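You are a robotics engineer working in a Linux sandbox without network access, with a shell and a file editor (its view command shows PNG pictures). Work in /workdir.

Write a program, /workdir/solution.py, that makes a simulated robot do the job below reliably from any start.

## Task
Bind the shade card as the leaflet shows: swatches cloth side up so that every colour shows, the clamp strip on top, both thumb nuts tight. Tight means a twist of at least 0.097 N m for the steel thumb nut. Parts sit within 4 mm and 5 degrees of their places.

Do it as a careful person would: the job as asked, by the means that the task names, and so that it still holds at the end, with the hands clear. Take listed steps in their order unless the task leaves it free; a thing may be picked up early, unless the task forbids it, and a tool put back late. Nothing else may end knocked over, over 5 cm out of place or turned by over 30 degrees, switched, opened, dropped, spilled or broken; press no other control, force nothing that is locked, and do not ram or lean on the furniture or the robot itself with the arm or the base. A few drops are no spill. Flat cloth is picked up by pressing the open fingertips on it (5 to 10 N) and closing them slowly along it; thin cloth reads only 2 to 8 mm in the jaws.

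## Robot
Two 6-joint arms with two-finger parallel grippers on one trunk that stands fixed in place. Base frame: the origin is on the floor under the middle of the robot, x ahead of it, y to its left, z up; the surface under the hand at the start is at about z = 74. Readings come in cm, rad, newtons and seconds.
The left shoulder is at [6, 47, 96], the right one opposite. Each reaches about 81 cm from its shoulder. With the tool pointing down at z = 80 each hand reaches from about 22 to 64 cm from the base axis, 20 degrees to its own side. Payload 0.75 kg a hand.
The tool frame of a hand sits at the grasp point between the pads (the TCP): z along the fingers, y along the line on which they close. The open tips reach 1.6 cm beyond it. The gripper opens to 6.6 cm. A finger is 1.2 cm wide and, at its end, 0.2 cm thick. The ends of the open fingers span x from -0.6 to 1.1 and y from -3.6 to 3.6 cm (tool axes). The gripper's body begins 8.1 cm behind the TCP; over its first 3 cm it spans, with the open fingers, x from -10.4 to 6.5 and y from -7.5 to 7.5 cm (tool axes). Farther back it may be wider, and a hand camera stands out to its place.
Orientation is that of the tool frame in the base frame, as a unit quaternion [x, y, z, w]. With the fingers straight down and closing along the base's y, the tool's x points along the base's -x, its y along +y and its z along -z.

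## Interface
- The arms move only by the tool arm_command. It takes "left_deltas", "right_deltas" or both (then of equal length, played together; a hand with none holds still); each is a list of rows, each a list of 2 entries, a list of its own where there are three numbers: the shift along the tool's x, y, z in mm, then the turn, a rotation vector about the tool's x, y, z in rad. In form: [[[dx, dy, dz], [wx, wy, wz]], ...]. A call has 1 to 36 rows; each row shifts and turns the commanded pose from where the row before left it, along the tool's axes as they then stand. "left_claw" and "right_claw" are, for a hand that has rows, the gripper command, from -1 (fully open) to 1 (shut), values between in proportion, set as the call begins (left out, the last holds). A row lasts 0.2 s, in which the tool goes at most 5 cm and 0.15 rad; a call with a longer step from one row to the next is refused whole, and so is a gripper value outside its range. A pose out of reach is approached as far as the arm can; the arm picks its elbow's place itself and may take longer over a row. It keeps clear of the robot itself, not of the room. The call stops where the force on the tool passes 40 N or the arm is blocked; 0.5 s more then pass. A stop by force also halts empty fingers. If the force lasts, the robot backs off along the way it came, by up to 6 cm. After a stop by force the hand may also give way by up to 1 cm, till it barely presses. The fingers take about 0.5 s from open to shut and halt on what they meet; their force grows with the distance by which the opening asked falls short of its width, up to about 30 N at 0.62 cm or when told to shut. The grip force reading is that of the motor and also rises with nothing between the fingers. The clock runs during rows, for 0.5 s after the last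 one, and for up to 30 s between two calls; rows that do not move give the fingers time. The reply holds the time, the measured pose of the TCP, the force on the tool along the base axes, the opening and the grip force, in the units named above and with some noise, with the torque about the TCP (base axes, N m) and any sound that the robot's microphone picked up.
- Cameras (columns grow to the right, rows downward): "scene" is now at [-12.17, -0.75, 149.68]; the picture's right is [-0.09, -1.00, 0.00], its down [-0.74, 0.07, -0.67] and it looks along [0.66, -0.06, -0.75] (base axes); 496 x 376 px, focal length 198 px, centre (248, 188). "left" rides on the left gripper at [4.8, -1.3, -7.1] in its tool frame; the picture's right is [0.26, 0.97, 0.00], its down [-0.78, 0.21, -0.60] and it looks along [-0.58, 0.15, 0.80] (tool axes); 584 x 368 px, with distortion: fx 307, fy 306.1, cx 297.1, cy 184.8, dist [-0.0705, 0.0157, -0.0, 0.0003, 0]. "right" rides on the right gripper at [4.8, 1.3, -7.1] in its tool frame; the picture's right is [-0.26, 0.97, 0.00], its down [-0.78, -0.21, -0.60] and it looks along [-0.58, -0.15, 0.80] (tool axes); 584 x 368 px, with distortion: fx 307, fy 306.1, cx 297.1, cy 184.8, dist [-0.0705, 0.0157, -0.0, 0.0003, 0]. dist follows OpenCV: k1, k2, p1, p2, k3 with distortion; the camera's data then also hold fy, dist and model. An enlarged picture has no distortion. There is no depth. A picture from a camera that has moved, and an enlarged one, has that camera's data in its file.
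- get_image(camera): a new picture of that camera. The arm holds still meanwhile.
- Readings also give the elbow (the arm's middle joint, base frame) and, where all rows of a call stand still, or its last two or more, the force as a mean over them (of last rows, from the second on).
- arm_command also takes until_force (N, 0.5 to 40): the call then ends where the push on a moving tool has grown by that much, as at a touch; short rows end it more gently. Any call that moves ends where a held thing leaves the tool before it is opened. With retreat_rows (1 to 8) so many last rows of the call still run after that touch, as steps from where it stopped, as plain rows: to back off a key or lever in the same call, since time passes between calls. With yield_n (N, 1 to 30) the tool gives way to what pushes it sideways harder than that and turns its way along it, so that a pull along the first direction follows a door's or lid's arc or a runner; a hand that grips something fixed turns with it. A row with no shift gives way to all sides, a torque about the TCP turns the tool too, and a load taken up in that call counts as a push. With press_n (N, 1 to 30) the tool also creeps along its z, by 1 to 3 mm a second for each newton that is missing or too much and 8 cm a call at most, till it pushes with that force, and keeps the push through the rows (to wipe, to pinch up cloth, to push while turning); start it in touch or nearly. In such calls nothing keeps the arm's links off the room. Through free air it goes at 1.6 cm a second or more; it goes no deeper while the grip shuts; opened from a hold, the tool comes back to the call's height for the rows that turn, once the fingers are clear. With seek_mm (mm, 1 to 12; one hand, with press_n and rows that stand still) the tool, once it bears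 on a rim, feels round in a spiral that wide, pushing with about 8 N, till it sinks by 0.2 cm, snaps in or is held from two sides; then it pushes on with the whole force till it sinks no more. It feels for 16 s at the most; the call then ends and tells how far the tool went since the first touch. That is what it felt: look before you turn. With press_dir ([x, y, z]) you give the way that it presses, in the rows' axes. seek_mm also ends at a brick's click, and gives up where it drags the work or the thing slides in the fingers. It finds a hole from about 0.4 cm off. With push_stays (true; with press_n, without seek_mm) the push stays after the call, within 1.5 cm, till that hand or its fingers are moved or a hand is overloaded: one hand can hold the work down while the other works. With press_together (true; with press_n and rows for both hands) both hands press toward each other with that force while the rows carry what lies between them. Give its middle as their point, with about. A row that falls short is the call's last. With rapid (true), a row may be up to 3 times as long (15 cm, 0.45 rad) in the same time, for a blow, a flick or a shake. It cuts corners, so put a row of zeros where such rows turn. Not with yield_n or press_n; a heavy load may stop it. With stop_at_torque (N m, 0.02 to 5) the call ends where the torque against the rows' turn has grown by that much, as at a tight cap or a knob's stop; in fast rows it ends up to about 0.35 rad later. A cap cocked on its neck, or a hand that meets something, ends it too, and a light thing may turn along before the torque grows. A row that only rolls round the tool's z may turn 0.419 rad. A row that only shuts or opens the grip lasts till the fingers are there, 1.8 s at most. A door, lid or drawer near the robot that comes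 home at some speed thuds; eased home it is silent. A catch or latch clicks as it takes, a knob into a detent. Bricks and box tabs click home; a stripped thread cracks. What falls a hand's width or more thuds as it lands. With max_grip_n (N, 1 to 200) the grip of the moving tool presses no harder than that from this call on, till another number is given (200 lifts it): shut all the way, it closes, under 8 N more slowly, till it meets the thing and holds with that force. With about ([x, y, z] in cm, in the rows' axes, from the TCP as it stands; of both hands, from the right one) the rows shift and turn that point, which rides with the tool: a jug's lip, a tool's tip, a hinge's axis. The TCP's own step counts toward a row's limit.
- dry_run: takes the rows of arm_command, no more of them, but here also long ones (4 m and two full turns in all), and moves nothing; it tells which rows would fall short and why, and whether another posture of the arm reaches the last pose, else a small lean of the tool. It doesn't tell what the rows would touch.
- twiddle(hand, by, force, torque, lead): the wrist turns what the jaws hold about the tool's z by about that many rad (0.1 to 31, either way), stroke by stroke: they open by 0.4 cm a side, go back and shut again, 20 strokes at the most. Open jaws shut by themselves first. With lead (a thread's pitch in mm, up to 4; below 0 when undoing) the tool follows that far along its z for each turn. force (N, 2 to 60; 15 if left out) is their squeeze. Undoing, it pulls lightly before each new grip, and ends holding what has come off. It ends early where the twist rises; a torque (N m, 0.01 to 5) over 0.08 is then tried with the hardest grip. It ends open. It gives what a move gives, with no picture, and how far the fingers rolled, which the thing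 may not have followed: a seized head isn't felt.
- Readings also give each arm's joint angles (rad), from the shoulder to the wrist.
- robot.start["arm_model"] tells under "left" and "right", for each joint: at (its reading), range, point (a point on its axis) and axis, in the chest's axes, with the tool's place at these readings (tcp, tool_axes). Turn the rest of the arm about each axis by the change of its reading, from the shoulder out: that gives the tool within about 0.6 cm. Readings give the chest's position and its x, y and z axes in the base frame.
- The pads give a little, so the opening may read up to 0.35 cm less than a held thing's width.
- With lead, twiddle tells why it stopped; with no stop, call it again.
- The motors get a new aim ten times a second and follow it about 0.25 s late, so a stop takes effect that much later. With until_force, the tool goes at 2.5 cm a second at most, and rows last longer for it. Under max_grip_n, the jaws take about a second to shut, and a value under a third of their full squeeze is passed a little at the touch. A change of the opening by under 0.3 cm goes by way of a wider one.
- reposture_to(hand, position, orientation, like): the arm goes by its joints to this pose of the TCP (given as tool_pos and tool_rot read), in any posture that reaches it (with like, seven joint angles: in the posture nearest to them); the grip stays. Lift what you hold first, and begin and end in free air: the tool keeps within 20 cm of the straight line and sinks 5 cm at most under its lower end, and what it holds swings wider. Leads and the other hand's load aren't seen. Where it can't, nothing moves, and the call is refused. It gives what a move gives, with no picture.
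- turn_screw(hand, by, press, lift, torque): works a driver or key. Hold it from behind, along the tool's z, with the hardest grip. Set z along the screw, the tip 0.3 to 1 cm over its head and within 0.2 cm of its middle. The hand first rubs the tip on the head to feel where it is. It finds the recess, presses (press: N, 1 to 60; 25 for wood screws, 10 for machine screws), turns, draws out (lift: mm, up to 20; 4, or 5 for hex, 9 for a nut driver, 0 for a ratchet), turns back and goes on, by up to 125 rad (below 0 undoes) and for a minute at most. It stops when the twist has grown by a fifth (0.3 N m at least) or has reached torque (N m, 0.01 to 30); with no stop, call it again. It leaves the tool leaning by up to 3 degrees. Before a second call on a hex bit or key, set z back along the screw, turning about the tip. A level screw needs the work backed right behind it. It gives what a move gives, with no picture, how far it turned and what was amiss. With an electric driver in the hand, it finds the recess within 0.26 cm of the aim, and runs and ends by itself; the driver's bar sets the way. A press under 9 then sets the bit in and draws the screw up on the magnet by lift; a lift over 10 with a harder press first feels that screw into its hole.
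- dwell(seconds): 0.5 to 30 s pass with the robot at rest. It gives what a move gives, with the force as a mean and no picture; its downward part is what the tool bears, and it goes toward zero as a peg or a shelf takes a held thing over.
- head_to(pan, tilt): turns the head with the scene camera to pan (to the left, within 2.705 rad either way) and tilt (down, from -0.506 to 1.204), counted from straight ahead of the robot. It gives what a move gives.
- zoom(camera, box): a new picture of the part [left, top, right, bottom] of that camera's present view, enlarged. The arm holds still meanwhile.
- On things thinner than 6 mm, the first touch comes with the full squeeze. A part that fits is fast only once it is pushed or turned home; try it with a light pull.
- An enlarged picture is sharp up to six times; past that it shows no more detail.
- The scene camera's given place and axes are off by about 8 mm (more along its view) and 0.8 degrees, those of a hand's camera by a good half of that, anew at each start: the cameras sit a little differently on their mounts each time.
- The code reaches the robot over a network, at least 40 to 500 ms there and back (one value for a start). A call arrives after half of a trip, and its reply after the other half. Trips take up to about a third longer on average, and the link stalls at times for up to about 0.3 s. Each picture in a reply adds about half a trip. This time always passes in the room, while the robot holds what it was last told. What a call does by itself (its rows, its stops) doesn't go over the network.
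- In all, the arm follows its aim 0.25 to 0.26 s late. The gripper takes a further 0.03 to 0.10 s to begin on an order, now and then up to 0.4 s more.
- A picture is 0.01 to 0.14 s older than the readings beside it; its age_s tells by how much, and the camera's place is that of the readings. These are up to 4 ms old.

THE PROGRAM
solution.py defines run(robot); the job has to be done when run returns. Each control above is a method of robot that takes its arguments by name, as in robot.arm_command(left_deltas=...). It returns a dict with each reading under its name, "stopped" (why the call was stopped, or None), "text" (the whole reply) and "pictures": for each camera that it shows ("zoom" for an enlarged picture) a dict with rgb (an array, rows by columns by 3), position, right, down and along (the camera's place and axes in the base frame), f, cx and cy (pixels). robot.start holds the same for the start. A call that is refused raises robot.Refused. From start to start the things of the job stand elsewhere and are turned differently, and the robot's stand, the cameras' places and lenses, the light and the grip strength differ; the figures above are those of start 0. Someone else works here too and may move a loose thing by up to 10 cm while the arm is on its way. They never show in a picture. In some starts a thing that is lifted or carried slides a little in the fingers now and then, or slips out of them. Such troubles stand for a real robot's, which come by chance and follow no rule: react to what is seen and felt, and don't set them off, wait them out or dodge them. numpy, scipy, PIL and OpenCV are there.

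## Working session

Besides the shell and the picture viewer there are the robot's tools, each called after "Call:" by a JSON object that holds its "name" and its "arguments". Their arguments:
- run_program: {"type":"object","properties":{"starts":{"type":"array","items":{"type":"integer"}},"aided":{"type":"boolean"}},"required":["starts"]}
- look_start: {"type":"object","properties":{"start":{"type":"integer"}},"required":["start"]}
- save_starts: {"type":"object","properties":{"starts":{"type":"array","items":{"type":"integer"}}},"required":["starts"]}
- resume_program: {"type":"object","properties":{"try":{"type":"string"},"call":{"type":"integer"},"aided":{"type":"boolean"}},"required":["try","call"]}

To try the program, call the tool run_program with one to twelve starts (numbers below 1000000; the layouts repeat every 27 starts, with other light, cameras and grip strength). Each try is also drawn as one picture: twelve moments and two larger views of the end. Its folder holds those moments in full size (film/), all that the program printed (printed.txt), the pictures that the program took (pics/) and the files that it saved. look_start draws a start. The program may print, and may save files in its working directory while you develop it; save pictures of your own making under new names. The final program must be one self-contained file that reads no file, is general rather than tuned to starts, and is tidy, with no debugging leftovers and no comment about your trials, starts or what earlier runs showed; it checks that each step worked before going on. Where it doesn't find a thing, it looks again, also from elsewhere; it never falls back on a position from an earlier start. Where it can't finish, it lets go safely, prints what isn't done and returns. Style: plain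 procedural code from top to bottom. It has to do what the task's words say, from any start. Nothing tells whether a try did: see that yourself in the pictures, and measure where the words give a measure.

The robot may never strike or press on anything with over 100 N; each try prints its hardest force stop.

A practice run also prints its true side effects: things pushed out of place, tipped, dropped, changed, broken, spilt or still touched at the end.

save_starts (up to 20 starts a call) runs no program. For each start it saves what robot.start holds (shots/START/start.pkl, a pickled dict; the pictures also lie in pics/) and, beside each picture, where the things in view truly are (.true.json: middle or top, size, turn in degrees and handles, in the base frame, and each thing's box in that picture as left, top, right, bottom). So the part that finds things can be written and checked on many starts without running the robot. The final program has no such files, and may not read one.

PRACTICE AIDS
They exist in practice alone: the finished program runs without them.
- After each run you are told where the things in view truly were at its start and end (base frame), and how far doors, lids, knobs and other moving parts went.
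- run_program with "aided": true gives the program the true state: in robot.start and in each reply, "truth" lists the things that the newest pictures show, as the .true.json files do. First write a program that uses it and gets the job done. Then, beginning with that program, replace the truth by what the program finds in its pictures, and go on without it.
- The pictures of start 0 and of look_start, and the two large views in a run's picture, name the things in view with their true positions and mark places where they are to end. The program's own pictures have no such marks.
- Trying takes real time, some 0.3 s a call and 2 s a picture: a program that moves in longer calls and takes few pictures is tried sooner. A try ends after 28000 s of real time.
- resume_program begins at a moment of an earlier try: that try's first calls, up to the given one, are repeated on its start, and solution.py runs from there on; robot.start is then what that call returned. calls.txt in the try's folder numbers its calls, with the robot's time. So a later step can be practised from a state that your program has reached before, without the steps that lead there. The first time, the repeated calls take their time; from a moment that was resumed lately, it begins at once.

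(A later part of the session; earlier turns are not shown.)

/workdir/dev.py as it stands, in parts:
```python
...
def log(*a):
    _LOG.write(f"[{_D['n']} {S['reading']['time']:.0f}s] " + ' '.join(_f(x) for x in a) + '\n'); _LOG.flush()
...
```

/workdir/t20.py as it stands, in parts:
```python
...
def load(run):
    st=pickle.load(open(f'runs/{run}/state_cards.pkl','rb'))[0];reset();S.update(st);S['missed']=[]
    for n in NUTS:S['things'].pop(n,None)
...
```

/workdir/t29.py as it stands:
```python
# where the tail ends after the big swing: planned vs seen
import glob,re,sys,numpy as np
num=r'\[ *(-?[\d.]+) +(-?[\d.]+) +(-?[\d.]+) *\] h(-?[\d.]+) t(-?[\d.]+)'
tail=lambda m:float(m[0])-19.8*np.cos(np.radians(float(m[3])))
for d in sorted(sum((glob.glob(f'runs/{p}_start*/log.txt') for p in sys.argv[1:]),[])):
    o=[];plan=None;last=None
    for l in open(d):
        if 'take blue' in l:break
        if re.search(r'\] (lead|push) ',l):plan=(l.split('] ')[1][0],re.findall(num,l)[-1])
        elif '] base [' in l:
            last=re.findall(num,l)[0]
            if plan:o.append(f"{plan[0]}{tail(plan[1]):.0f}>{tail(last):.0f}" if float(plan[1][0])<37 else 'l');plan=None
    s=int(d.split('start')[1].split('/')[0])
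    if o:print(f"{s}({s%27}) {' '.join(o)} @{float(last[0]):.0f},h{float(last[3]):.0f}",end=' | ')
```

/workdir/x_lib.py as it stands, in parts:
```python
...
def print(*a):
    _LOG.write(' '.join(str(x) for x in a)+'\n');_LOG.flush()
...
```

Call:
{"name": "run_program", "arguments": {"starts": [241,203,144,161,119,232,236,140,243,219,225,149], "aided": true}}

```text
start 241: the program ran to its end; ended at 158 s after 58 calls; force stops 0; side effects: none; picture: runs/042_start241/film.png
truly, at the start (base frame, cm): shade card base middle [50.0, 4.3, 77.3], turned -105.0 degrees; blue swatch middle [54.4, -19.7, 76.6], turned -90.0 degrees; red swatch middle [54.5, 19.8, 76.6], turned -90.0 degrees; green swatch middle [52.6, 39.8, 76.6], turned -90.0 degrees; yellow swatch middle [51.4, -9.2, 76.6], turned -90.0 degrees; grey swatch middle [50.5, 29.8, 76.6], turned -90.0 degrees; clamp strip middle [58.4, -30.7, 76.6], turned -90.0 degrees; steel thumb nut middle [59.2, -25.4, 75.9], turned 168.0 degrees; steel thumb nut middle [53.2, -32.8, 75.9], turned -180.0 degrees; swatch board middle [54.5, 5.3, 75.2], turned -90.0 degrees; pink face towel middle [44.4, -52.6, 76.3], its own corners [[52.6, -52.9, 75.7], [50.3, -60.5, 74.7], [46.8, -62.8, 75.8], [36.8, -45.2, 81.9]], 38% lying open
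truly, at the end (base frame, cm): shade card base middle [29.9, -1.2, 76.1], turned 165.0 degrees; blue swatch middle [54.4, -19.7, 76.6], turned -90.0 degrees; red swatch middle [54.5, 19.8, 76.6], turned -90.0 degrees; green swatch middle [52.6, 39.8, 76.6], turned -90.0 degrees; yellow swatch middle [51.4, -9.2, 76.6], turned -90.0 degrees; grey swatch middle [50.5, 29.8, 76.6], turned -90.0 degrees; clamp strip middle [58.4, -30.7, 76.6], turned -90.0 degrees; steel thumb nut middle [59.2, -25.4, 75.9], turned 168.0 degrees; steel thumb nut middle [53.2, -32.8, 75.9], turned -180.0 degrees; pink face towel middle [44.4, -52.6, 76.3], its own corners [[52.6, -52.9, 75.7], [50.3, -60.5, 74.7], [46.8, -62.8, 75.8], [36.8, -45.2, 81.9]], 38% lying open; towel basket middle [54.5, -53.6, 77.0], turned -90.0 degrees; green face towel middle [63.2, -53.9, 76.9], its own corners [[57.7, -46.2, 75.7], [62.2, -53.4, 74.7], [71.9, -62.7, 79.5], [63.5, -44.5, 76.9]], 29% lying open

start 203: the program ran to its end; ended at 208 s after 73 calls; force stops 0; side effects: none; picture: runs/042_start203/film.png
truly, at the start (base frame, cm): shade card base middle [46.2, 2.7, 77.3], turned -92.0 degrees; blue swatch middle [55.0, -22.0, 76.6], turned -90.0 degrees; red swatch middle [55.0, 17.5, 76.6], turned -90.0 degrees; green swatch middle [53.0, 37.5, 76.6], turned -90.0 degrees; yellow swatch middle [52.0, -11.5, 76.6], turned -90.0 degrees; grey swatch middle [51.0, 27.5, 76.6], turned -90.0 degrees; clamp strip middle [59.0, -33.0, 76.6], turned -90.0 degrees; steel thumb nut middle [59.5, -28.0, 75.9], turned -99.0 degrees; steel thumb nut middle [58.2, -5.1, 75.9], turned -4.0 degrees; swatch board middle [55.0, 3.0, 75.2], turned -90.0 degrees
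truly, at the end (base frame, cm): shade card base middle [31.8, -1.5, 76.1], turned 171.0 degrees; blue swatch middle [55.0, -22.0, 76.6], turned -90.0 degrees; red swatch middle [55.0, 17.5, 76.6], turned -90.0 degrees; green swatch middle [53.0, 37.5, 76.6], turned -90.0 degrees; yellow swatch middle [52.0, -11.5, 76.6], turned -90.0 degrees; grey swatch middle [51.0, 27.5, 76.6], turned -90.0 degrees; clamp strip middle [59.0, -33.0, 76.6], turned -90.0 degrees; steel thumb nut middle [59.5, -28.0, 75.9], turned -99.0 degrees; steel thumb nut middle [54.0, -29.5, 75.9], turned -73.0 degrees; pink face towel middle [44.4, -52.6, 76.3], its own corners [[52.6, -52.9, 75.7], [50.3, -60.6, 74.7], [46.8, -62.8, 75.8], [36.8, -45.2, 81.9]], 38% lying open; towel basket middle [54.5, -53.6, 77.0], turned -90.0 degrees; green face towel middle [63.2, -54.0, 76.9], its own corners [[57.7, -46.2, 75.7], [62.2, -53.4, 74.7], [71.9, -62.7, 79.5], [63.5, -44.5, 76.9]], 29% lying open

start 144: the program ran to its end; ended at 195 s after 72 calls; force stops 0; side effects: none; picture: runs/042_start144/film.png
truly, at the start (base frame, cm): shade card base middle [38.2, -2.2, 77.3], turned -103.0 degrees; blue swatch middle [54.9, -25.2, 76.6], turned -89.0 degrees; red swatch middle [54.5, 14.3, 76.6], turned -89.0 degrees; green swatch middle [52.3, 34.3, 76.6], turned -89.0 degrees; yellow swatch middle [51.8, -14.7, 76.6], turned -89.0 degrees; grey swatch middle [50.4, 24.2, 76.6], turned -89.0 degrees; clamp strip middle [59.0, -36.2, 76.6], turned -89.0 degrees; steel thumb nut middle [39.4, -13.8, 75.9], turned 180.0 degrees; steel thumb nut middle [43.3, -31.2, 75.9], turned -117.0 degrees; swatch board middle [54.6, -0.2, 75.2], turned -89.0 degrees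; pink face towel middle [44.4, -57.6, 76.3], its own corners [[52.6, -57.9, 75.7], [50.3, -65.5, 74.7], [46.9, -67.7, 75.8], [36.8, -50.1, 81.9]], 38% lying open; towel basket middle [54.5, -58.6, 77.0], turned -90.0 degrees; green face towel middle [63.2, -58.9, 76.9], its own corners [[57.7, -51.1, 75.7], [62.2, -58.4, 74.7], [71.9, -67.7, 79.5], [63.5, -49.5, 76.9]], 29% lying open
truly, at the end (base frame, cm): shade card base middle [30.0, -4.0, 76.1], turned 177.0 degrees; blue swatch middle [54.9, -25.2, 76.6], turned -89.0 degrees; red swatch middle [54.5, 14.3, 76.6], turned -89.0 degrees; green swatch middle [52.3, 34.3, 76.6], turned -89.0 degrees; yellow swatch middle [51.8, -14.8, 76.6], turned -89.0 degrees; grey swatch middle [50.4, 24.2, 76.6], turned -89.0 degrees; clamp strip middle [59.0, -36.2, 76.6], turned -89.0 degrees; steel thumb nut middle [35.2, -27.6, 74.7], turned -169.0 degrees; steel thumb nut middle [43.3, -31.2, 75.9], turned -117.0 degrees; pink face towel middle [44.4, -57.6, 76.3], its own corners [[52.6, -57.9, 75.7], [50.3, -65.5, 74.7], [46.9, -67.7, 75.8], [36.8, -50.1, 81.9]], 38% lying open; towel basket middle [54.5, -58.6, 77.0], turned -90.0 degrees; green face towel middle [63.2, -58.9, 76.9], its own corners [[57.7, -51.1, 75.7], [62.2, -58.4, 74.7], [71.9, -67.7, 79.5], [63.5, -49.5, 76.9]], 29% lying open

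start 161: the program ran to its end; ended at 161 s after 58 calls; force stops 0; side effects: none; picture: runs/042_start161/film.png
truly, at the start (base frame, cm): shade card base middle [46.1, 4.2, 77.3], turned -93.0 degrees; blue swatch middle [52.4, -18.7, 76.6], turned -92.0 degrees; red swatch middle [53.6, 20.8, 76.6], turned -92.0 degrees; green swatch middle [52.2, 40.8, 76.6], turned -92.0 degrees; yellow swatch middle [49.7, -8.1, 76.6], turned -92.0 degrees; grey swatch middle [49.9, 30.9, 76.6], turned -92.0 degrees; clamp strip middle [56.0, -29.8, 76.6], turned -92.0 degrees; steel thumb nut middle [49.3, -31.1, 75.9], turned 126.0 degrees; steel thumb nut middle [45.7, -37.1, 75.9], turned -144.0 degrees; pink face towel middle [44.4, -52.6, 76.3], its own corners [[52.6, -52.9, 75.7], [50.3, -60.5, 74.7], [46.9, -62.7, 75.8], [36.8, -45.1, 81.9]], 38% lying open; towel basket middle [54.5, -53.6, 77.0], turned -90.0 degrees; swatch board middle [53.1, 6.3, 75.2], turned -92.0 degrees; green face towel middle [63.2, -53.9, 76.9], its own corners [[57.7, -46.1, 75.7], [62.2, -53.4, 74.7], [71.9, -62.7, 79.5], [63.5, -44.5, 76.9]], 29% lying open
truly, at the end (base frame, cm): shade card base middle [29.9, -1.0, 76.1], turned 173.0 degrees; blue swatch middle [52.4, -18.7, 76.6], turned -92.0 degrees; red swatch middle [53.6, 20.8, 76.6], turned -92.0 degrees; green swatch middle [52.2, 40.8, 76.6], turned -92.0 degrees; yellow swatch middle [49.7, -8.1, 76.6], turned -92.0 degrees; grey swatch middle [49.9, 30.9, 76.6], turned -92.0 degrees; clamp strip middle [56.0, -29.8, 76.6], turned -92.0 degrees; steel thumb nut middle [49.3, -31.1, 75.9], turned 126.0 degrees; steel thumb nut middle [45.7, -37.1, 75.9], turned -144.0 degrees; pink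 face towel middle [44.4, -52.6, 76.3], its own corners [[52.6, -52.9, 75.7], [50.3, -60.5, 74.7], [46.9, -62.7, 75.8], [36.8, -45.1, 81.9]], 38% lying open; towel basket middle [54.5, -53.6, 77.0], turned -90.0 degrees; green face towel middle [63.2, -53.9, 76.9], its own corners [[57.7, -46.1, 75.7], [62.2, -53.4, 74.7], [71.9, -62.7, 79.5], [63.5, -44.5, 76.9]], 29% lying open

start 119: the program ran to its end; ended at 169 s after 58 calls; force stops 0; side effects: none; picture: runs/042_start119/film.png
truly, at the start (base frame, cm): shade card base middle [46.4, 3.1, 77.3], turned -91.0 degrees; blue swatch middle [54.2, -21.2, 76.6], turned -90.0 degrees; red swatch middle [54.0, 18.3, 76.6], turned -90.0 degrees; green swatch middle [51.9, 38.3, 76.6], turned -90.0 degrees; yellow swatch middle [51.1, -10.7, 76.6], turned -90.0 degrees; grey swatch middle [50.0, 28.3, 76.6], turned -90.0 degrees; clamp strip middle [58.2, -32.2, 76.6], turned -90.0 degrees; steel thumb nut middle [55.2, -26.2, 75.9], turned 170.0 degrees; steel thumb nut middle [67.6, -31.7, 75.9], turned 57.0 degrees; pink face towel middle [44.4, -52.6, 76.3], its own corners [[52.6, -52.9, 75.7], [50.3, -60.5, 74.7], [46.9, -62.7, 75.8], [36.8, -45.1, 81.9]], 38% lying open; swatch board middle [54.1, 3.8, 75.2], turned -90.0 degrees; towel basket middle [54.5, -53.6, 77.0], turned -90.0 degrees; green face towel middle [63.2, -53.9, 76.9], its own corners [[57.7, -46.1, 75.7], [62.2, -53.4, 74.7], [71.9, -62.7, 79.5], [63.5, -44.5, 76.9]], 29% lying open
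truly, at the end (base frame, cm): shade card base middle [31.5, -1.9, 76.1], turned 174.0 degrees; blue swatch middle [54.2, -21.2, 76.6], turned -90.0 degrees; red swatch middle [54.0, 18.3, 76.6], turned -90.0 degrees; green swatch middle [51.9, 38.3, 76.6], turned -90.0 degrees; yellow swatch middle [51.1, -10.7, 76.6], turned -90.0 degrees; grey swatch middle [50.0, 28.3, 76.6], turned -90.0 degrees; clamp strip middle [58.2, -32.2, 76.6], turned -90.0 degrees; steel thumb nut middle [55.2, -26.2, 75.9], turned 170.0 degrees; steel thumb nut middle [67.6, -31.7, 75.9], turned 57.0 degrees; pink face towel middle [44.4, -52.6, 76.3], its own corners [[52.6, -52.9, 75.7], [50.3, -60.5, 74.7], [46.9, -62.7, 75.8], [36.8, -45.1, 81.9]], 38% lying open; towel basket middle [54.5, -53.6, 77.0], turned -90.0 degrees; green face towel middle [63.2, -53.9, 76.9], its own corners [[57.7, -46.1, 75.7], [62.2, -53.4, 74.7], [71.9, -62.7, 79.5], [63.5, -44.5, 76.9]], 29% lying open

start 232: the program ran to its end; ended at 251 s after 84 calls; force stops 0; side effects: none; picture: runs/042_start232/film.png
truly, at the start (base frame, cm): shade card base middle [51.6, 8.1, 77.3], turned -93.0 degrees; blue swatch middle [54.0, -19.9, 76.6], turned -89.0 degrees; red swatch middle [53.1, 19.6, 76.6], turned -89.0 degrees; green swatch middle [50.7, 39.5, 76.6], turned -89.0 degrees; yellow swatch middle [50.8, -9.5, 76.6], turned -89.0 degrees; grey swatch middle [48.9, 29.5, 76.6], turned -89.0 degrees; clamp strip middle [58.3, -30.8, 76.6], turned -89.0 degrees; steel thumb nut middle [50.0, -3.2, 75.9], turned -79.0 degrees; steel thumb nut middle [42.1, -38.3, 75.9], turned -127.0 degrees; swatch board middle [53.5, 5.1, 75.2], turned -89.0 degrees; pink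 face towel middle [44.4, -52.6, 76.3], its own corners [[52.6, -52.9, 75.7], [50.3, -60.5, 74.7], [46.8, -62.8, 75.8], [36.8, -45.2, 81.9]], 38% lying open
truly, at the end (base frame, cm): shade card base middle [29.9, -0.6, 76.1], turned 171.0 degrees; blue swatch middle [54.0, -19.9, 76.6], turned -89.0 degrees; red swatch middle [53.1, 19.5, 76.6], turned -89.0 degrees; green swatch middle [50.7, 39.5, 76.6], turned -89.0 degrees; yellow swatch middle [50.9, -10.0, 76.6], turned -81.0 degrees; grey swatch middle [48.9, 29.5, 76.6], turned -89.0 degrees; clamp strip middle [58.2, -30.9, 76.6], turned -89.0 degrees; steel thumb nut middle [41.6, -23.9, 75.9], turned -144.0 degrees; steel thumb nut middle [42.1, -38.3, 75.9], turned -127.0 degrees; pink face towel middle [44.4, -52.6, 76.3], its own corners [[52.6, -52.9, 75.7], [50.3, -60.5, 74.7], [46.8, -62.8, 75.8], [36.8, -45.2, 81.9]], 38% lying open; towel basket middle [54.5, -53.6, 77.0], turned -90.0 degrees; green face towel middle [63.2, -53.9, 76.9], its own corners [[57.7, -46.2, 75.7], [62.2, -53.4, 74.7], [71.9, -62.7, 79.5], [63.5, -44.5, 76.9]], 29% lying open

start 236: the program ran to its end; ended at 182 s after 59 calls; force stops 0; side effects: none; picture: runs/042_start236/film.png
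truly, at the start (base frame, cm): shade card base middle [45.2, -3.4, 77.3], turned -90.0 degrees; blue swatch middle [50.8, -24.0, 76.6], turned -92.0 degrees; red swatch middle [52.1, 15.4, 76.6], turned -92.0 degrees; green swatch middle [50.8, 35.5, 76.6], turned -92.0 degrees; yellow swatch middle [48.1, -13.4, 76.6], turned -92.0 degrees; grey swatch middle [48.5, 25.6, 76.6], turned -92.0 degrees; clamp strip middle [54.4, -35.2, 76.6], turned -92.0 degrees; steel thumb nut middle [60.9, -35.8, 75.9], turned -76.0 degrees; steel thumb nut middle [60.6, -17.9, 75.9], turned -115.0 degrees; swatch board middle [51.6, 1.0, 75.2], turned -92.0 degrees; pink face towel middle [44.4, -57.6, 76.3], its own corners [[52.6, -57.9, 75.7], [50.3, -65.5, 74.7], [46.8, -67.8, 75.8], [36.8, -50.2, 81.9]], 38% lying open; towel basket middle [54.5, -58.6, 77.0], turned -90.0 degrees; shade card leaflet middle [81.8, 3.4, 87.3], turned -88.0 degrees
truly, at the end (base frame, cm): shade card base middle [29.7, 2.7, 76.1], turned -5.0 degrees; blue swatch middle [50.8, -24.0, 76.6], turned -92.0 degrees; red swatch middle [52.1, 15.4, 76.6], turned -92.0 degrees; green swatch middle [50.8, 35.5, 76.6], turned -92.0 degrees; yellow swatch middle [48.1, -13.4, 76.6], turned -92.0 degrees; grey swatch middle [48.5, 25.6, 76.6], turned -92.0 degrees; clamp strip middle [54.4, -35.2, 76.6], turned -92.0 degrees; steel thumb nut middle [60.9, -35.8, 75.9], turned -76.0 degrees; steel thumb nut middle [60.6, -17.9, 75.9], turned -115.0 degrees; pink face towel middle [44.4, -57.6, 76.3], its own corners [[52.6, -57.9, 75.7], [50.3, -65.5, 74.7], [46.8, -67.8, 75.8], [36.8, -50.2, 81.9]], 38% lying open; towel basket middle [54.5, -58.6, 77.0], turned -90.0 degrees; green face towel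 middle [63.2, -58.9, 76.9], its own corners [[57.7, -51.2, 75.7], [62.2, -58.4, 74.7], [71.9, -67.7, 79.5], [63.5, -49.5, 76.9]], 29% lying open

start 140: the program ran to its end; ended at 167 s after 59 calls; force stops 0; side effects: none; picture: runs/042_start140/film.png
truly, at the start (base frame, cm): shade card base middle [50.5, 0.8, 77.3], turned -106.0 degrees; blue swatch middle [53.4, -22.4, 76.6], turned -90.0 degrees; red swatch middle [53.5, 17.1, 76.6], turned -90.0 degrees; green swatch middle [51.5, 37.1, 76.6], turned -90.0 degrees; yellow swatch middle [50.4, -11.9, 76.6], turned -90.0 degrees; grey swatch middle [49.5, 27.1, 76.6], turned -90.0 degrees; clamp strip middle [57.4, -33.4, 76.6], turned -90.0 degrees; steel thumb nut middle [42.0, -10.6, 75.9], turned -108.0 degrees; steel thumb nut middle [65.5, -10.9, 75.9], turned -96.0 degrees; swatch board middle [53.5, 2.6, 75.2], turned -90.0 degrees; pink face towel middle [44.4, -52.6, 76.3], its own corners [[52.6, -52.9, 75.7], [50.3, -60.5, 74.7], [46.9, -62.7, 75.8], [36.8, -45.1, 81.9]], 38% lying open
truly, at the end (base frame, cm): shade card base middle [31.1, 0.0, 76.1], turned 178.0 degrees; blue swatch middle [53.4, -22.4, 76.6], turned -90.0 degrees; red swatch middle [53.5, 17.1, 76.6], turned -90.0 degrees; green swatch middle [51.5, 37.1, 76.6], turned -90.0 degrees; yellow swatch middle [50.4, -11.9, 76.6], turned -90.0 degrees; grey swatch middle [49.5, 27.1, 76.6], turned -90.0 degrees; clamp strip middle [57.4, -33.5, 76.6], turned -90.0 degrees; steel thumb nut middle [42.0, -10.6, 75.9], turned -108.0 degrees; steel thumb nut middle [65.5, -10.9, 75.9], turned -96.0 degrees; pink face towel middle [44.4, -52.6, 76.3], its own corners [[52.6, -52.9, 75.7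], [50.3, -60.5, 74.7], [46.9, -62.7, 75.8], [36.8, -45.1, 81.9]], 38% lying open; towel basket middle [54.5, -53.6, 77.0], turned -90.0 degrees; green face towel middle [63.2, -53.9, 76.9], its own corners [[57.7, -46.1, 75.7], [62.2, -53.4, 74.7], [71.9, -62.7, 79.5], [63.5, -44.5, 76.9]], 29% lying open

start 243: the program ran to its end; ended at 207 s after 67 calls; force stops 0; side effects: none; picture: runs/042_start243/film.png
truly, at the start (base frame, cm): shade card base middle [55.0, 3.0, 77.3], turned -90.0 degrees; blue swatch middle [55.0, -22.0, 76.6], turned -90.0 degrees; red swatch middle [55.0, 17.5, 76.6], turned -90.0 degrees; green swatch middle [53.0, 37.5, 76.6], turned -90.0 degrees; yellow swatch middle [52.0, -11.5, 76.6], turned -90.0 degrees; grey swatch middle [51.0, 27.5, 76.6], turned -90.0 degrees; clamp strip middle [59.0, -33.0, 76.6], turned -90.0 degrees; steel thumb nut middle [66.1, -35.1, 75.9], turned 132.0 degrees; steel thumb nut middle [42.5, -21.1, 75.9], turned -129.0 degrees; swatch board middle [55.0, 3.0, 75.2], turned -90.0 degrees; pink face towel middle [44.4, -52.6, 76.3], its own corners [[52.6, -52.9, 75.7], [50.3, -60.5, 74.7], [46.9, -62.7, 75.8], [36.8, -45.1, 81.9]], 38% lying open
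truly, at the end (base frame, cm): shade card base middle [31.8, -2.2, 76.1], turned 171.0 degrees; blue swatch middle [55.0, -22.0, 76.6], turned -90.0 degrees; red swatch middle [55.0, 17.5, 76.6], turned -90.0 degrees; green swatch middle [53.0, 37.5, 76.6], turned -90.0 degrees; yellow swatch middle [52.0, -11.5, 76.6], turned -90.0 degrees; grey swatch middle [51.0, 27.5, 76.6], turned -90.0 degrees; clamp strip middle [59.0, -33.0, 76.6], turned -90.0 degrees; steel thumb nut middle [66.1, -35.1, 75.9], turned 132.0 degrees; steel thumb nut middle [42.5, -21.1, 75.9], turned -129.0 degrees; pink face towel middle [44.4, -52.6, 76.3], its own corners [[52.6, -52.9, 75.7], [50.3, -60.5, 74.7], [46.9, -62.7, 75.8], [36.8, -45.1, 81.9]], 38% lying open; towel basket middle [54.5, -53.6, 77.0], turned -90.0 degrees; green face towel middle [63.2, -53.9, 76.9], its own corners [[57.7, -46.2, 75.7], [62.2, -53.4, 74.7], [71.9, -62.7, 79.5], [63.5, -44.5, 76.9]], 29% lying open

start 219: the program ran to its end; ended at 352 s after 93 calls; force stops 0; side effects: none; picture: runs/042_start219/film.png
truly, at the start (base frame, cm): shade card base middle [57.4, 2.4, 77.3], turned -56.0 degrees; blue swatch middle [54.7, -22.6, 76.6], turned -90.0 degrees; red swatch middle [54.6, 16.9, 76.6], turned -90.0 degrees; green swatch middle [52.6, 36.9, 76.6], turned -90.0 degrees; yellow swatch middle [51.7, -12.1, 76.6], turned -90.0 degrees; grey swatch middle [50.6, 26.9, 76.6], turned -90.0 degrees; clamp strip middle [58.7, -33.5, 76.6], turned -90.0 degrees; steel thumb nut middle [35.3, -15.4, 74.7], turned 91.0 degrees; steel thumb nut middle [52.1, -37.5, 75.9], turned -144.0 degrees; swatch board middle [54.7, 2.4, 75.2], turned -90.0 degrees; pink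 face towel middle [44.4, -52.6, 76.3], its own corners [[52.6, -52.9, 75.7], [50.3, -60.5, 74.7], [46.8, -62.8, 75.8], [36.8, -45.2, 81.9]], 38% lying open
truly, at the end (base frame, cm): shade card base middle [31.5, 1.0, 76.1], turned 11.0 degrees; blue swatch middle [54.7, -22.6, 76.6], turned -90.0 degrees; red swatch middle [54.6, 16.9, 76.6], turned -90.0 degrees; green swatch middle [52.6, 36.9, 76.6], turned -90.0 degrees; yellow swatch middle [51.7, -12.1, 76.6], turned -90.0 degrees; grey swatch middle [50.6, 26.9, 76.6], turned -90.0 degrees; clamp strip middle [58.7, -33.5, 76.6], turned -90.0 degrees; steel thumb nut middle [43.2, 20.1, 75.9], turned 87.0 degrees; steel thumb nut middle [52.1, -37.5, 75.9], turned -144.0 degrees; pink face towel middle [44.4, -52.6, 76.3], its own corners [[52.6, -52.9, 75.7], [50.3, -60.5, 74.7], [46.8, -62.8, 75.8], [36.8, -45.2, 81.9]], 38% lying open; towel basket middle [54.5, -53.6, 77.0], turned -90.0 degrees; green face towel middle [63.2, -53.9, 76.9], its own corners [[57.7, -46.2, 75.7], [62.2, -53.4, 74.7], [71.9, -62.7, 79.5], [63.5, -44.5, 76.9]], 29% lying open

start 225: the program ran to its end; ended at 215 s after 75 calls; force stops 0; side effects: none; picture: runs/042_start225/film.png
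truly, at the start (base frame, cm): shade card base middle [38.2, -2.2, 77.3], turned -103.0 degrees; blue swatch middle [54.9, -25.2, 76.6], turned -89.0 degrees; red swatch middle [54.5, 14.3, 76.6], turned -89.0 degrees; green swatch middle [52.3, 34.2, 76.6], turned -89.0 degrees; yellow swatch middle [51.8, -14.8, 76.6], turned -89.0 degrees; grey swatch middle [50.4, 24.2, 76.6], turned -89.0 degrees; clamp strip middle [59.0, -36.2, 76.6], turned -89.0 degrees; steel thumb nut middle [39.4, -13.8, 75.9], turned 180.0 degrees; steel thumb nut middle [43.3, -31.2, 75.9], turned -117.0 degrees; swatch board middle [54.6, -0.2, 75.2], turned -89.0 degrees; pink face towel middle [44.4, -57.6, 76.3], its own corners [[52.6, -57.9, 75.7], [50.3, -65.5, 74.7], [46.8, -67.8, 75.8], [36.8, -50.2, 81.9]], 38% lying open; towel basket middle [54.5, -58.6, 77.0], turned -90.0 degrees; green face towel middle [63.2, -58.9, 76.9], its own corners [[57.7, -51.2, 75.7], [62.2, -58.4, 74.7], [71.9, -67.7, 79.5], [63.5, -49.5, 76.9]], 29% lying open
truly, at the end (base frame, cm): shade card base middle [29.8, -4.2, 76.1], turned 179.0 degrees; blue swatch middle [54.9, -25.2, 76.6], turned -89.0 degrees; red swatch middle [54.5, 14.3, 76.6], turned -89.0 degrees; green swatch middle [52.3, 34.2, 76.6], turned -89.0 degrees; yellow swatch middle [51.8, -14.8, 76.6], turned -89.0 degrees; grey swatch middle [50.4, 24.2, 76.6], turned -89.0 degrees; clamp strip middle [59.0, -36.2, 76.6], turned -89.0 degrees; steel thumb nut middle [35.2, -27.9, 74.7], turned 72.0 degrees; steel thumb nut middle [43.3, -31.2, 75.9], turned -117.0 degrees; pink face towel middle [44.4, -57.6, 76.3], its own corners [[52.6, -57.9, 75.7], [50.3, -65.5, 74.7], [46.8, -67.8, 75.8], [36.8, -50.2, 81.9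]], 38% lying open; towel basket middle [54.5, -58.6, 77.0], turned -90.0 degrees; green face towel middle [63.2, -58.9, 76.9], its own corners [[57.7, -51.2, 75.7], [62.2, -58.4, 74.7], [71.9, -67.7, 79.5], [63.5, -49.5, 76.9]], 29% lying open

start 149: the program ran to its end; ended at 231 s after 75 calls; force stops 0; side effects: none; picture: runs/042_start149/film.png
truly, at the start (base frame, cm): shade card base middle [46.2, 2.7, 77.3], turned -92.0 degrees; blue swatch middle [55.0, -22.0, 76.6], turned -90.0 degrees; red swatch middle [55.0, 17.5, 76.6], turned -90.0 degrees; green swatch middle [53.0, 37.5, 76.6], turned -90.0 degrees; yellow swatch middle [52.0, -11.5, 76.6], turned -90.0 degrees; grey swatch middle [51.0, 27.5, 76.6], turned -90.0 degrees; clamp strip middle [59.0, -33.0, 76.6], turned -90.0 degrees; steel thumb nut middle [59.5, -28.0, 75.9], turned -99.0 degrees; swatch board middle [55.0, 3.0, 75.2], turned -90.0 degrees; pink face towel middle [44.4, -52.6, 76.3], its own corners [[52.6, -52.9, 75.7], [50.3, -60.6, 74.7], [46.8, -62.8, 75.8], [36.8, -45.2, 81.9]], 38% lying open
truly, at the end (base frame, cm): shade card base middle [31.9, -2.5, 76.1], turned 172.0 degrees; blue swatch middle [55.0, -22.0, 76.6], turned -90.0 degrees; red swatch middle [55.0, 17.5, 76.6], turned -90.0 degrees; green swatch middle [53.0, 37.5, 76.6], turned -90.0 degrees; yellow swatch middle [52.0, -11.5, 76.6], turned -90.0 degrees; grey swatch middle [51.0, 27.5, 76.6], turned -90.0 degrees; clamp strip middle [59.0, -33.0, 76.6], turned -90.0 degrees; steel thumb nut middle [59.5, -28.0, 75.9], turned -99.0 degrees; steel thumb nut middle [53.8, -28.0, 75.9], turned -12.0 degrees; pink face towel middle [44.4, -52.6, 76.3], its own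 corners [[52.6, -52.9, 75.7], [50.3, -60.6, 74.7], [46.8, -62.8, 75.8], [36.8, -45.2, 81.9]], 38% lying open; towel basket middle [54.5, -53.6, 77.0], turned -90.0 degrees; green face towel middle [63.2, -54.0, 76.9], its own corners [[57.7, -46.2, 75.7], [62.2, -53.4, 74.7], [71.9, -62.7, 79.5], [63.5, -44.5, 76.9]], 29% lying open
```

```bash
cd /workdir && python t29.py 042; echo; for s in 232 219; do echo == $s; grep -E "\] (lead|push|base \[|yellow \[|moved base|STOP|Trace|.*Error|.*cannot|move|take)" runs/042_start$s/log.txt | sed -E 's/ +/ /g' | cut -c1-130 | head -22; done; python - <<'EOF'
import pickle
L=pickle.load(open('/workdir/runs/042_start232/log.pkl','rb'));last=None
for i,e in enumerate(L):
    tr=e[2].get('truth') or []
    if isinstance(tr,dict): tr=tr.get('things',[])
    for t in tr:
        if t['name'].startswith('yellow') and (t['centre'],t['yaw'])!=last: last=(t['centre'],t['yaw']);print(i+1,last)
EOF
```

```text
119(11) l l25>33 @31,h-96 | 140(5) l l27>32 @31,h-92 | 144(9) l25>31 l31>31 @30,h-93 | 149(14) l l26>33 @30,h-98 | 161(26) l l24>31 @29,h-97 | 203(14) l l25>33 @30,h-99 | 219(3) l l l l33>34 @30,h101 | 225(9) l25>31 l31>30 @30,h-90 | 232(16) l l l24>32 @28,h-99 | 236(20) l l25>29 @31,h85 | 241(25) l l24>32 @27,h-105 | 243(0) l l l25>34 @31,h-99 | 
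== 232
[30 80s] yellow [54.51 -9.39 76.7 ] h1.5 t0.0 err [-0.19 0.05 0. 0. 0. 0.48]
[33 80s] base [60.14 7.95 76.4 ] h-2.0 t0.0 err [ 0.04 0.3 -0. 0. 0. 1. ]
[37 90s] base [59.71 7.89 76.4 ] h-2.3 t0.0 err [-0.39 0.21 0. 0.01 -0.03 0.72]
[37 90s] lead 0.36 left [59.47 10.01 78.61] h-22.3 t162.0 14 of 44 [49.93 5.47 76.7 ] h-10.3 t0.0
[41 105s] moved base [50.57 8.02 78.68] cmd- [-0.08 -0.88 2.14] F [4.9, 0.9, -0.2] w 0.48 32.90
[46 113s] base [50.93 6.03 76.4 ] h-0.9 t0.0 err [-0.37 0.08 0. 0. -0.02 0.06]
[49 127s] move nut right [49.7 -3.7 76.94] h67.4 t172.0 [ 40.94 -24.02 77.05] h3.0 t172.0
[61 167s] lead 0.31 left [50.96 8. 78.74] h79.1 t162.0 14 of 37 [42.98 3.34 76.7 ] h-14.5 t0.0
[65 186s] moved base [44.23 5.91 78.98] cmd- [-0.29 -1.14 1.84] F [-7.3, 11.6, -1.3] w 0.48 32.90
[71 200s] base [44.29 4.18 77.12] h-0.1 t5.9 err [-0.22 0.23 1.92 0.21 -5.85 0.91]
[71 200s] lead 0.56 left [43.96 6.21 79.44] h158.4 t142.5 34 of 34 [ 28.31 -10.09 75.5 ] h-76.9 t0.0
[77 235s] moved base [30.15 -9.6 77.5 ] cmd- [ 0.47 -0.61 2.31] F [-0.3, -2.7, 0.8] w 0.42 32.70
[82 244s] base [28.4 -8.72 75.2 ] h-99.1 t0.0 err [-0.24 -0.21 0. 0. 0. -0.07]
[82 244s] take blue
== 219
[30 75s] yellow [ 55.69 -11.95 76.7 ] h-0.1 t0.0 err [ 0.09 0.15 0. 0. 0. -0.1 ]
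[33 75s] base [65. 7.32 76.4 ] h33.5 t0.0 err [ 0.55 -0.17 -0. 0. 0. -0.5 ]
[37 111s] base [64.61 7.57 76.4 ] h33.9 t0.0 err [ 0.37 0.25 0. 0.01 -0.03 -0.15]
[40 145s] move nut left [ 34.96 -14.64 75.57] h-59.4 t152.0 [43.06 20.76 76.82] h-65.8 t152.0
[53 188s] lead 0.91 left [65.17 6.18 79.71] h153.8 t131.0 9 of 46 [61.39 3.49 76.64] h25.9 t0.0
[57 226s] moved base [62.71 3.26 79.88] cmd- [-0.49 -1.66 2.54] F [1.7, 6.1, 0.2] w 0.47 32.30
[62 236s] base [62.17 4.8 76.4 ] h28.2 t0.0 err [ 0.29 0.2 0. 0. -0.02 0.24]
[62 236s] lead 0.81 left [62.98 3.16 78.71] h138.2 t139.0 14 of 41 [52.84 4.93 76.7 ] h40.2 t0.0
[66 274s] moved base [54.81 4.44 79. ] cmd- [-0.4 -1.43 2.04] F [3.5, 2.8, -0.9] w 0.43 33.00
[71 284s] base [53.6 5.89 76.4 ] h39.9 t0.0 err [ 0.37 -0.01 0. 0. 0.01 -0.13]
[71 284s] lead 0.34 left [54.91 4.33 78.74] h139.9 t162.0 14 of 30 [44.74 4.54 76.7 ] h51.2 t0.0
[75 302s] moved base [46.77 3.45 79.18] cmd- [-0.04 -0.66 1.71] F [9.9, -7.4, 0.6] w 0.47 32.60
[80 313s] base [44.98 4.75 76.4 ] h54.2 t0.0 err [ 0.24 -0.05 0. 0. 0. 0.2 ]
[80 313s] lead 0.00 left [43.24 5.75 78.7 ] h54.2 t180.0 20 of 20 [29.97 9.32 75.5 ] h99.2 t0.0
[86 336s] moved base [28.08 8.97 77.52] cmd- [ 0.2 -0.63 1.37] F [3.4, -5.4, 0.1] w 0.43 32.90
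[91 347s] base [30.28 9.52 75.2 ] h100.8 t0.0 err [ 0.1 -0.43 0. -0.01 -0.02 -0.19]
[91 347s] take blue
1 ([50.8, -9.5, 76.6], -89.0)
76 ([50.9, -10.0, 76.6], -81.0)
```

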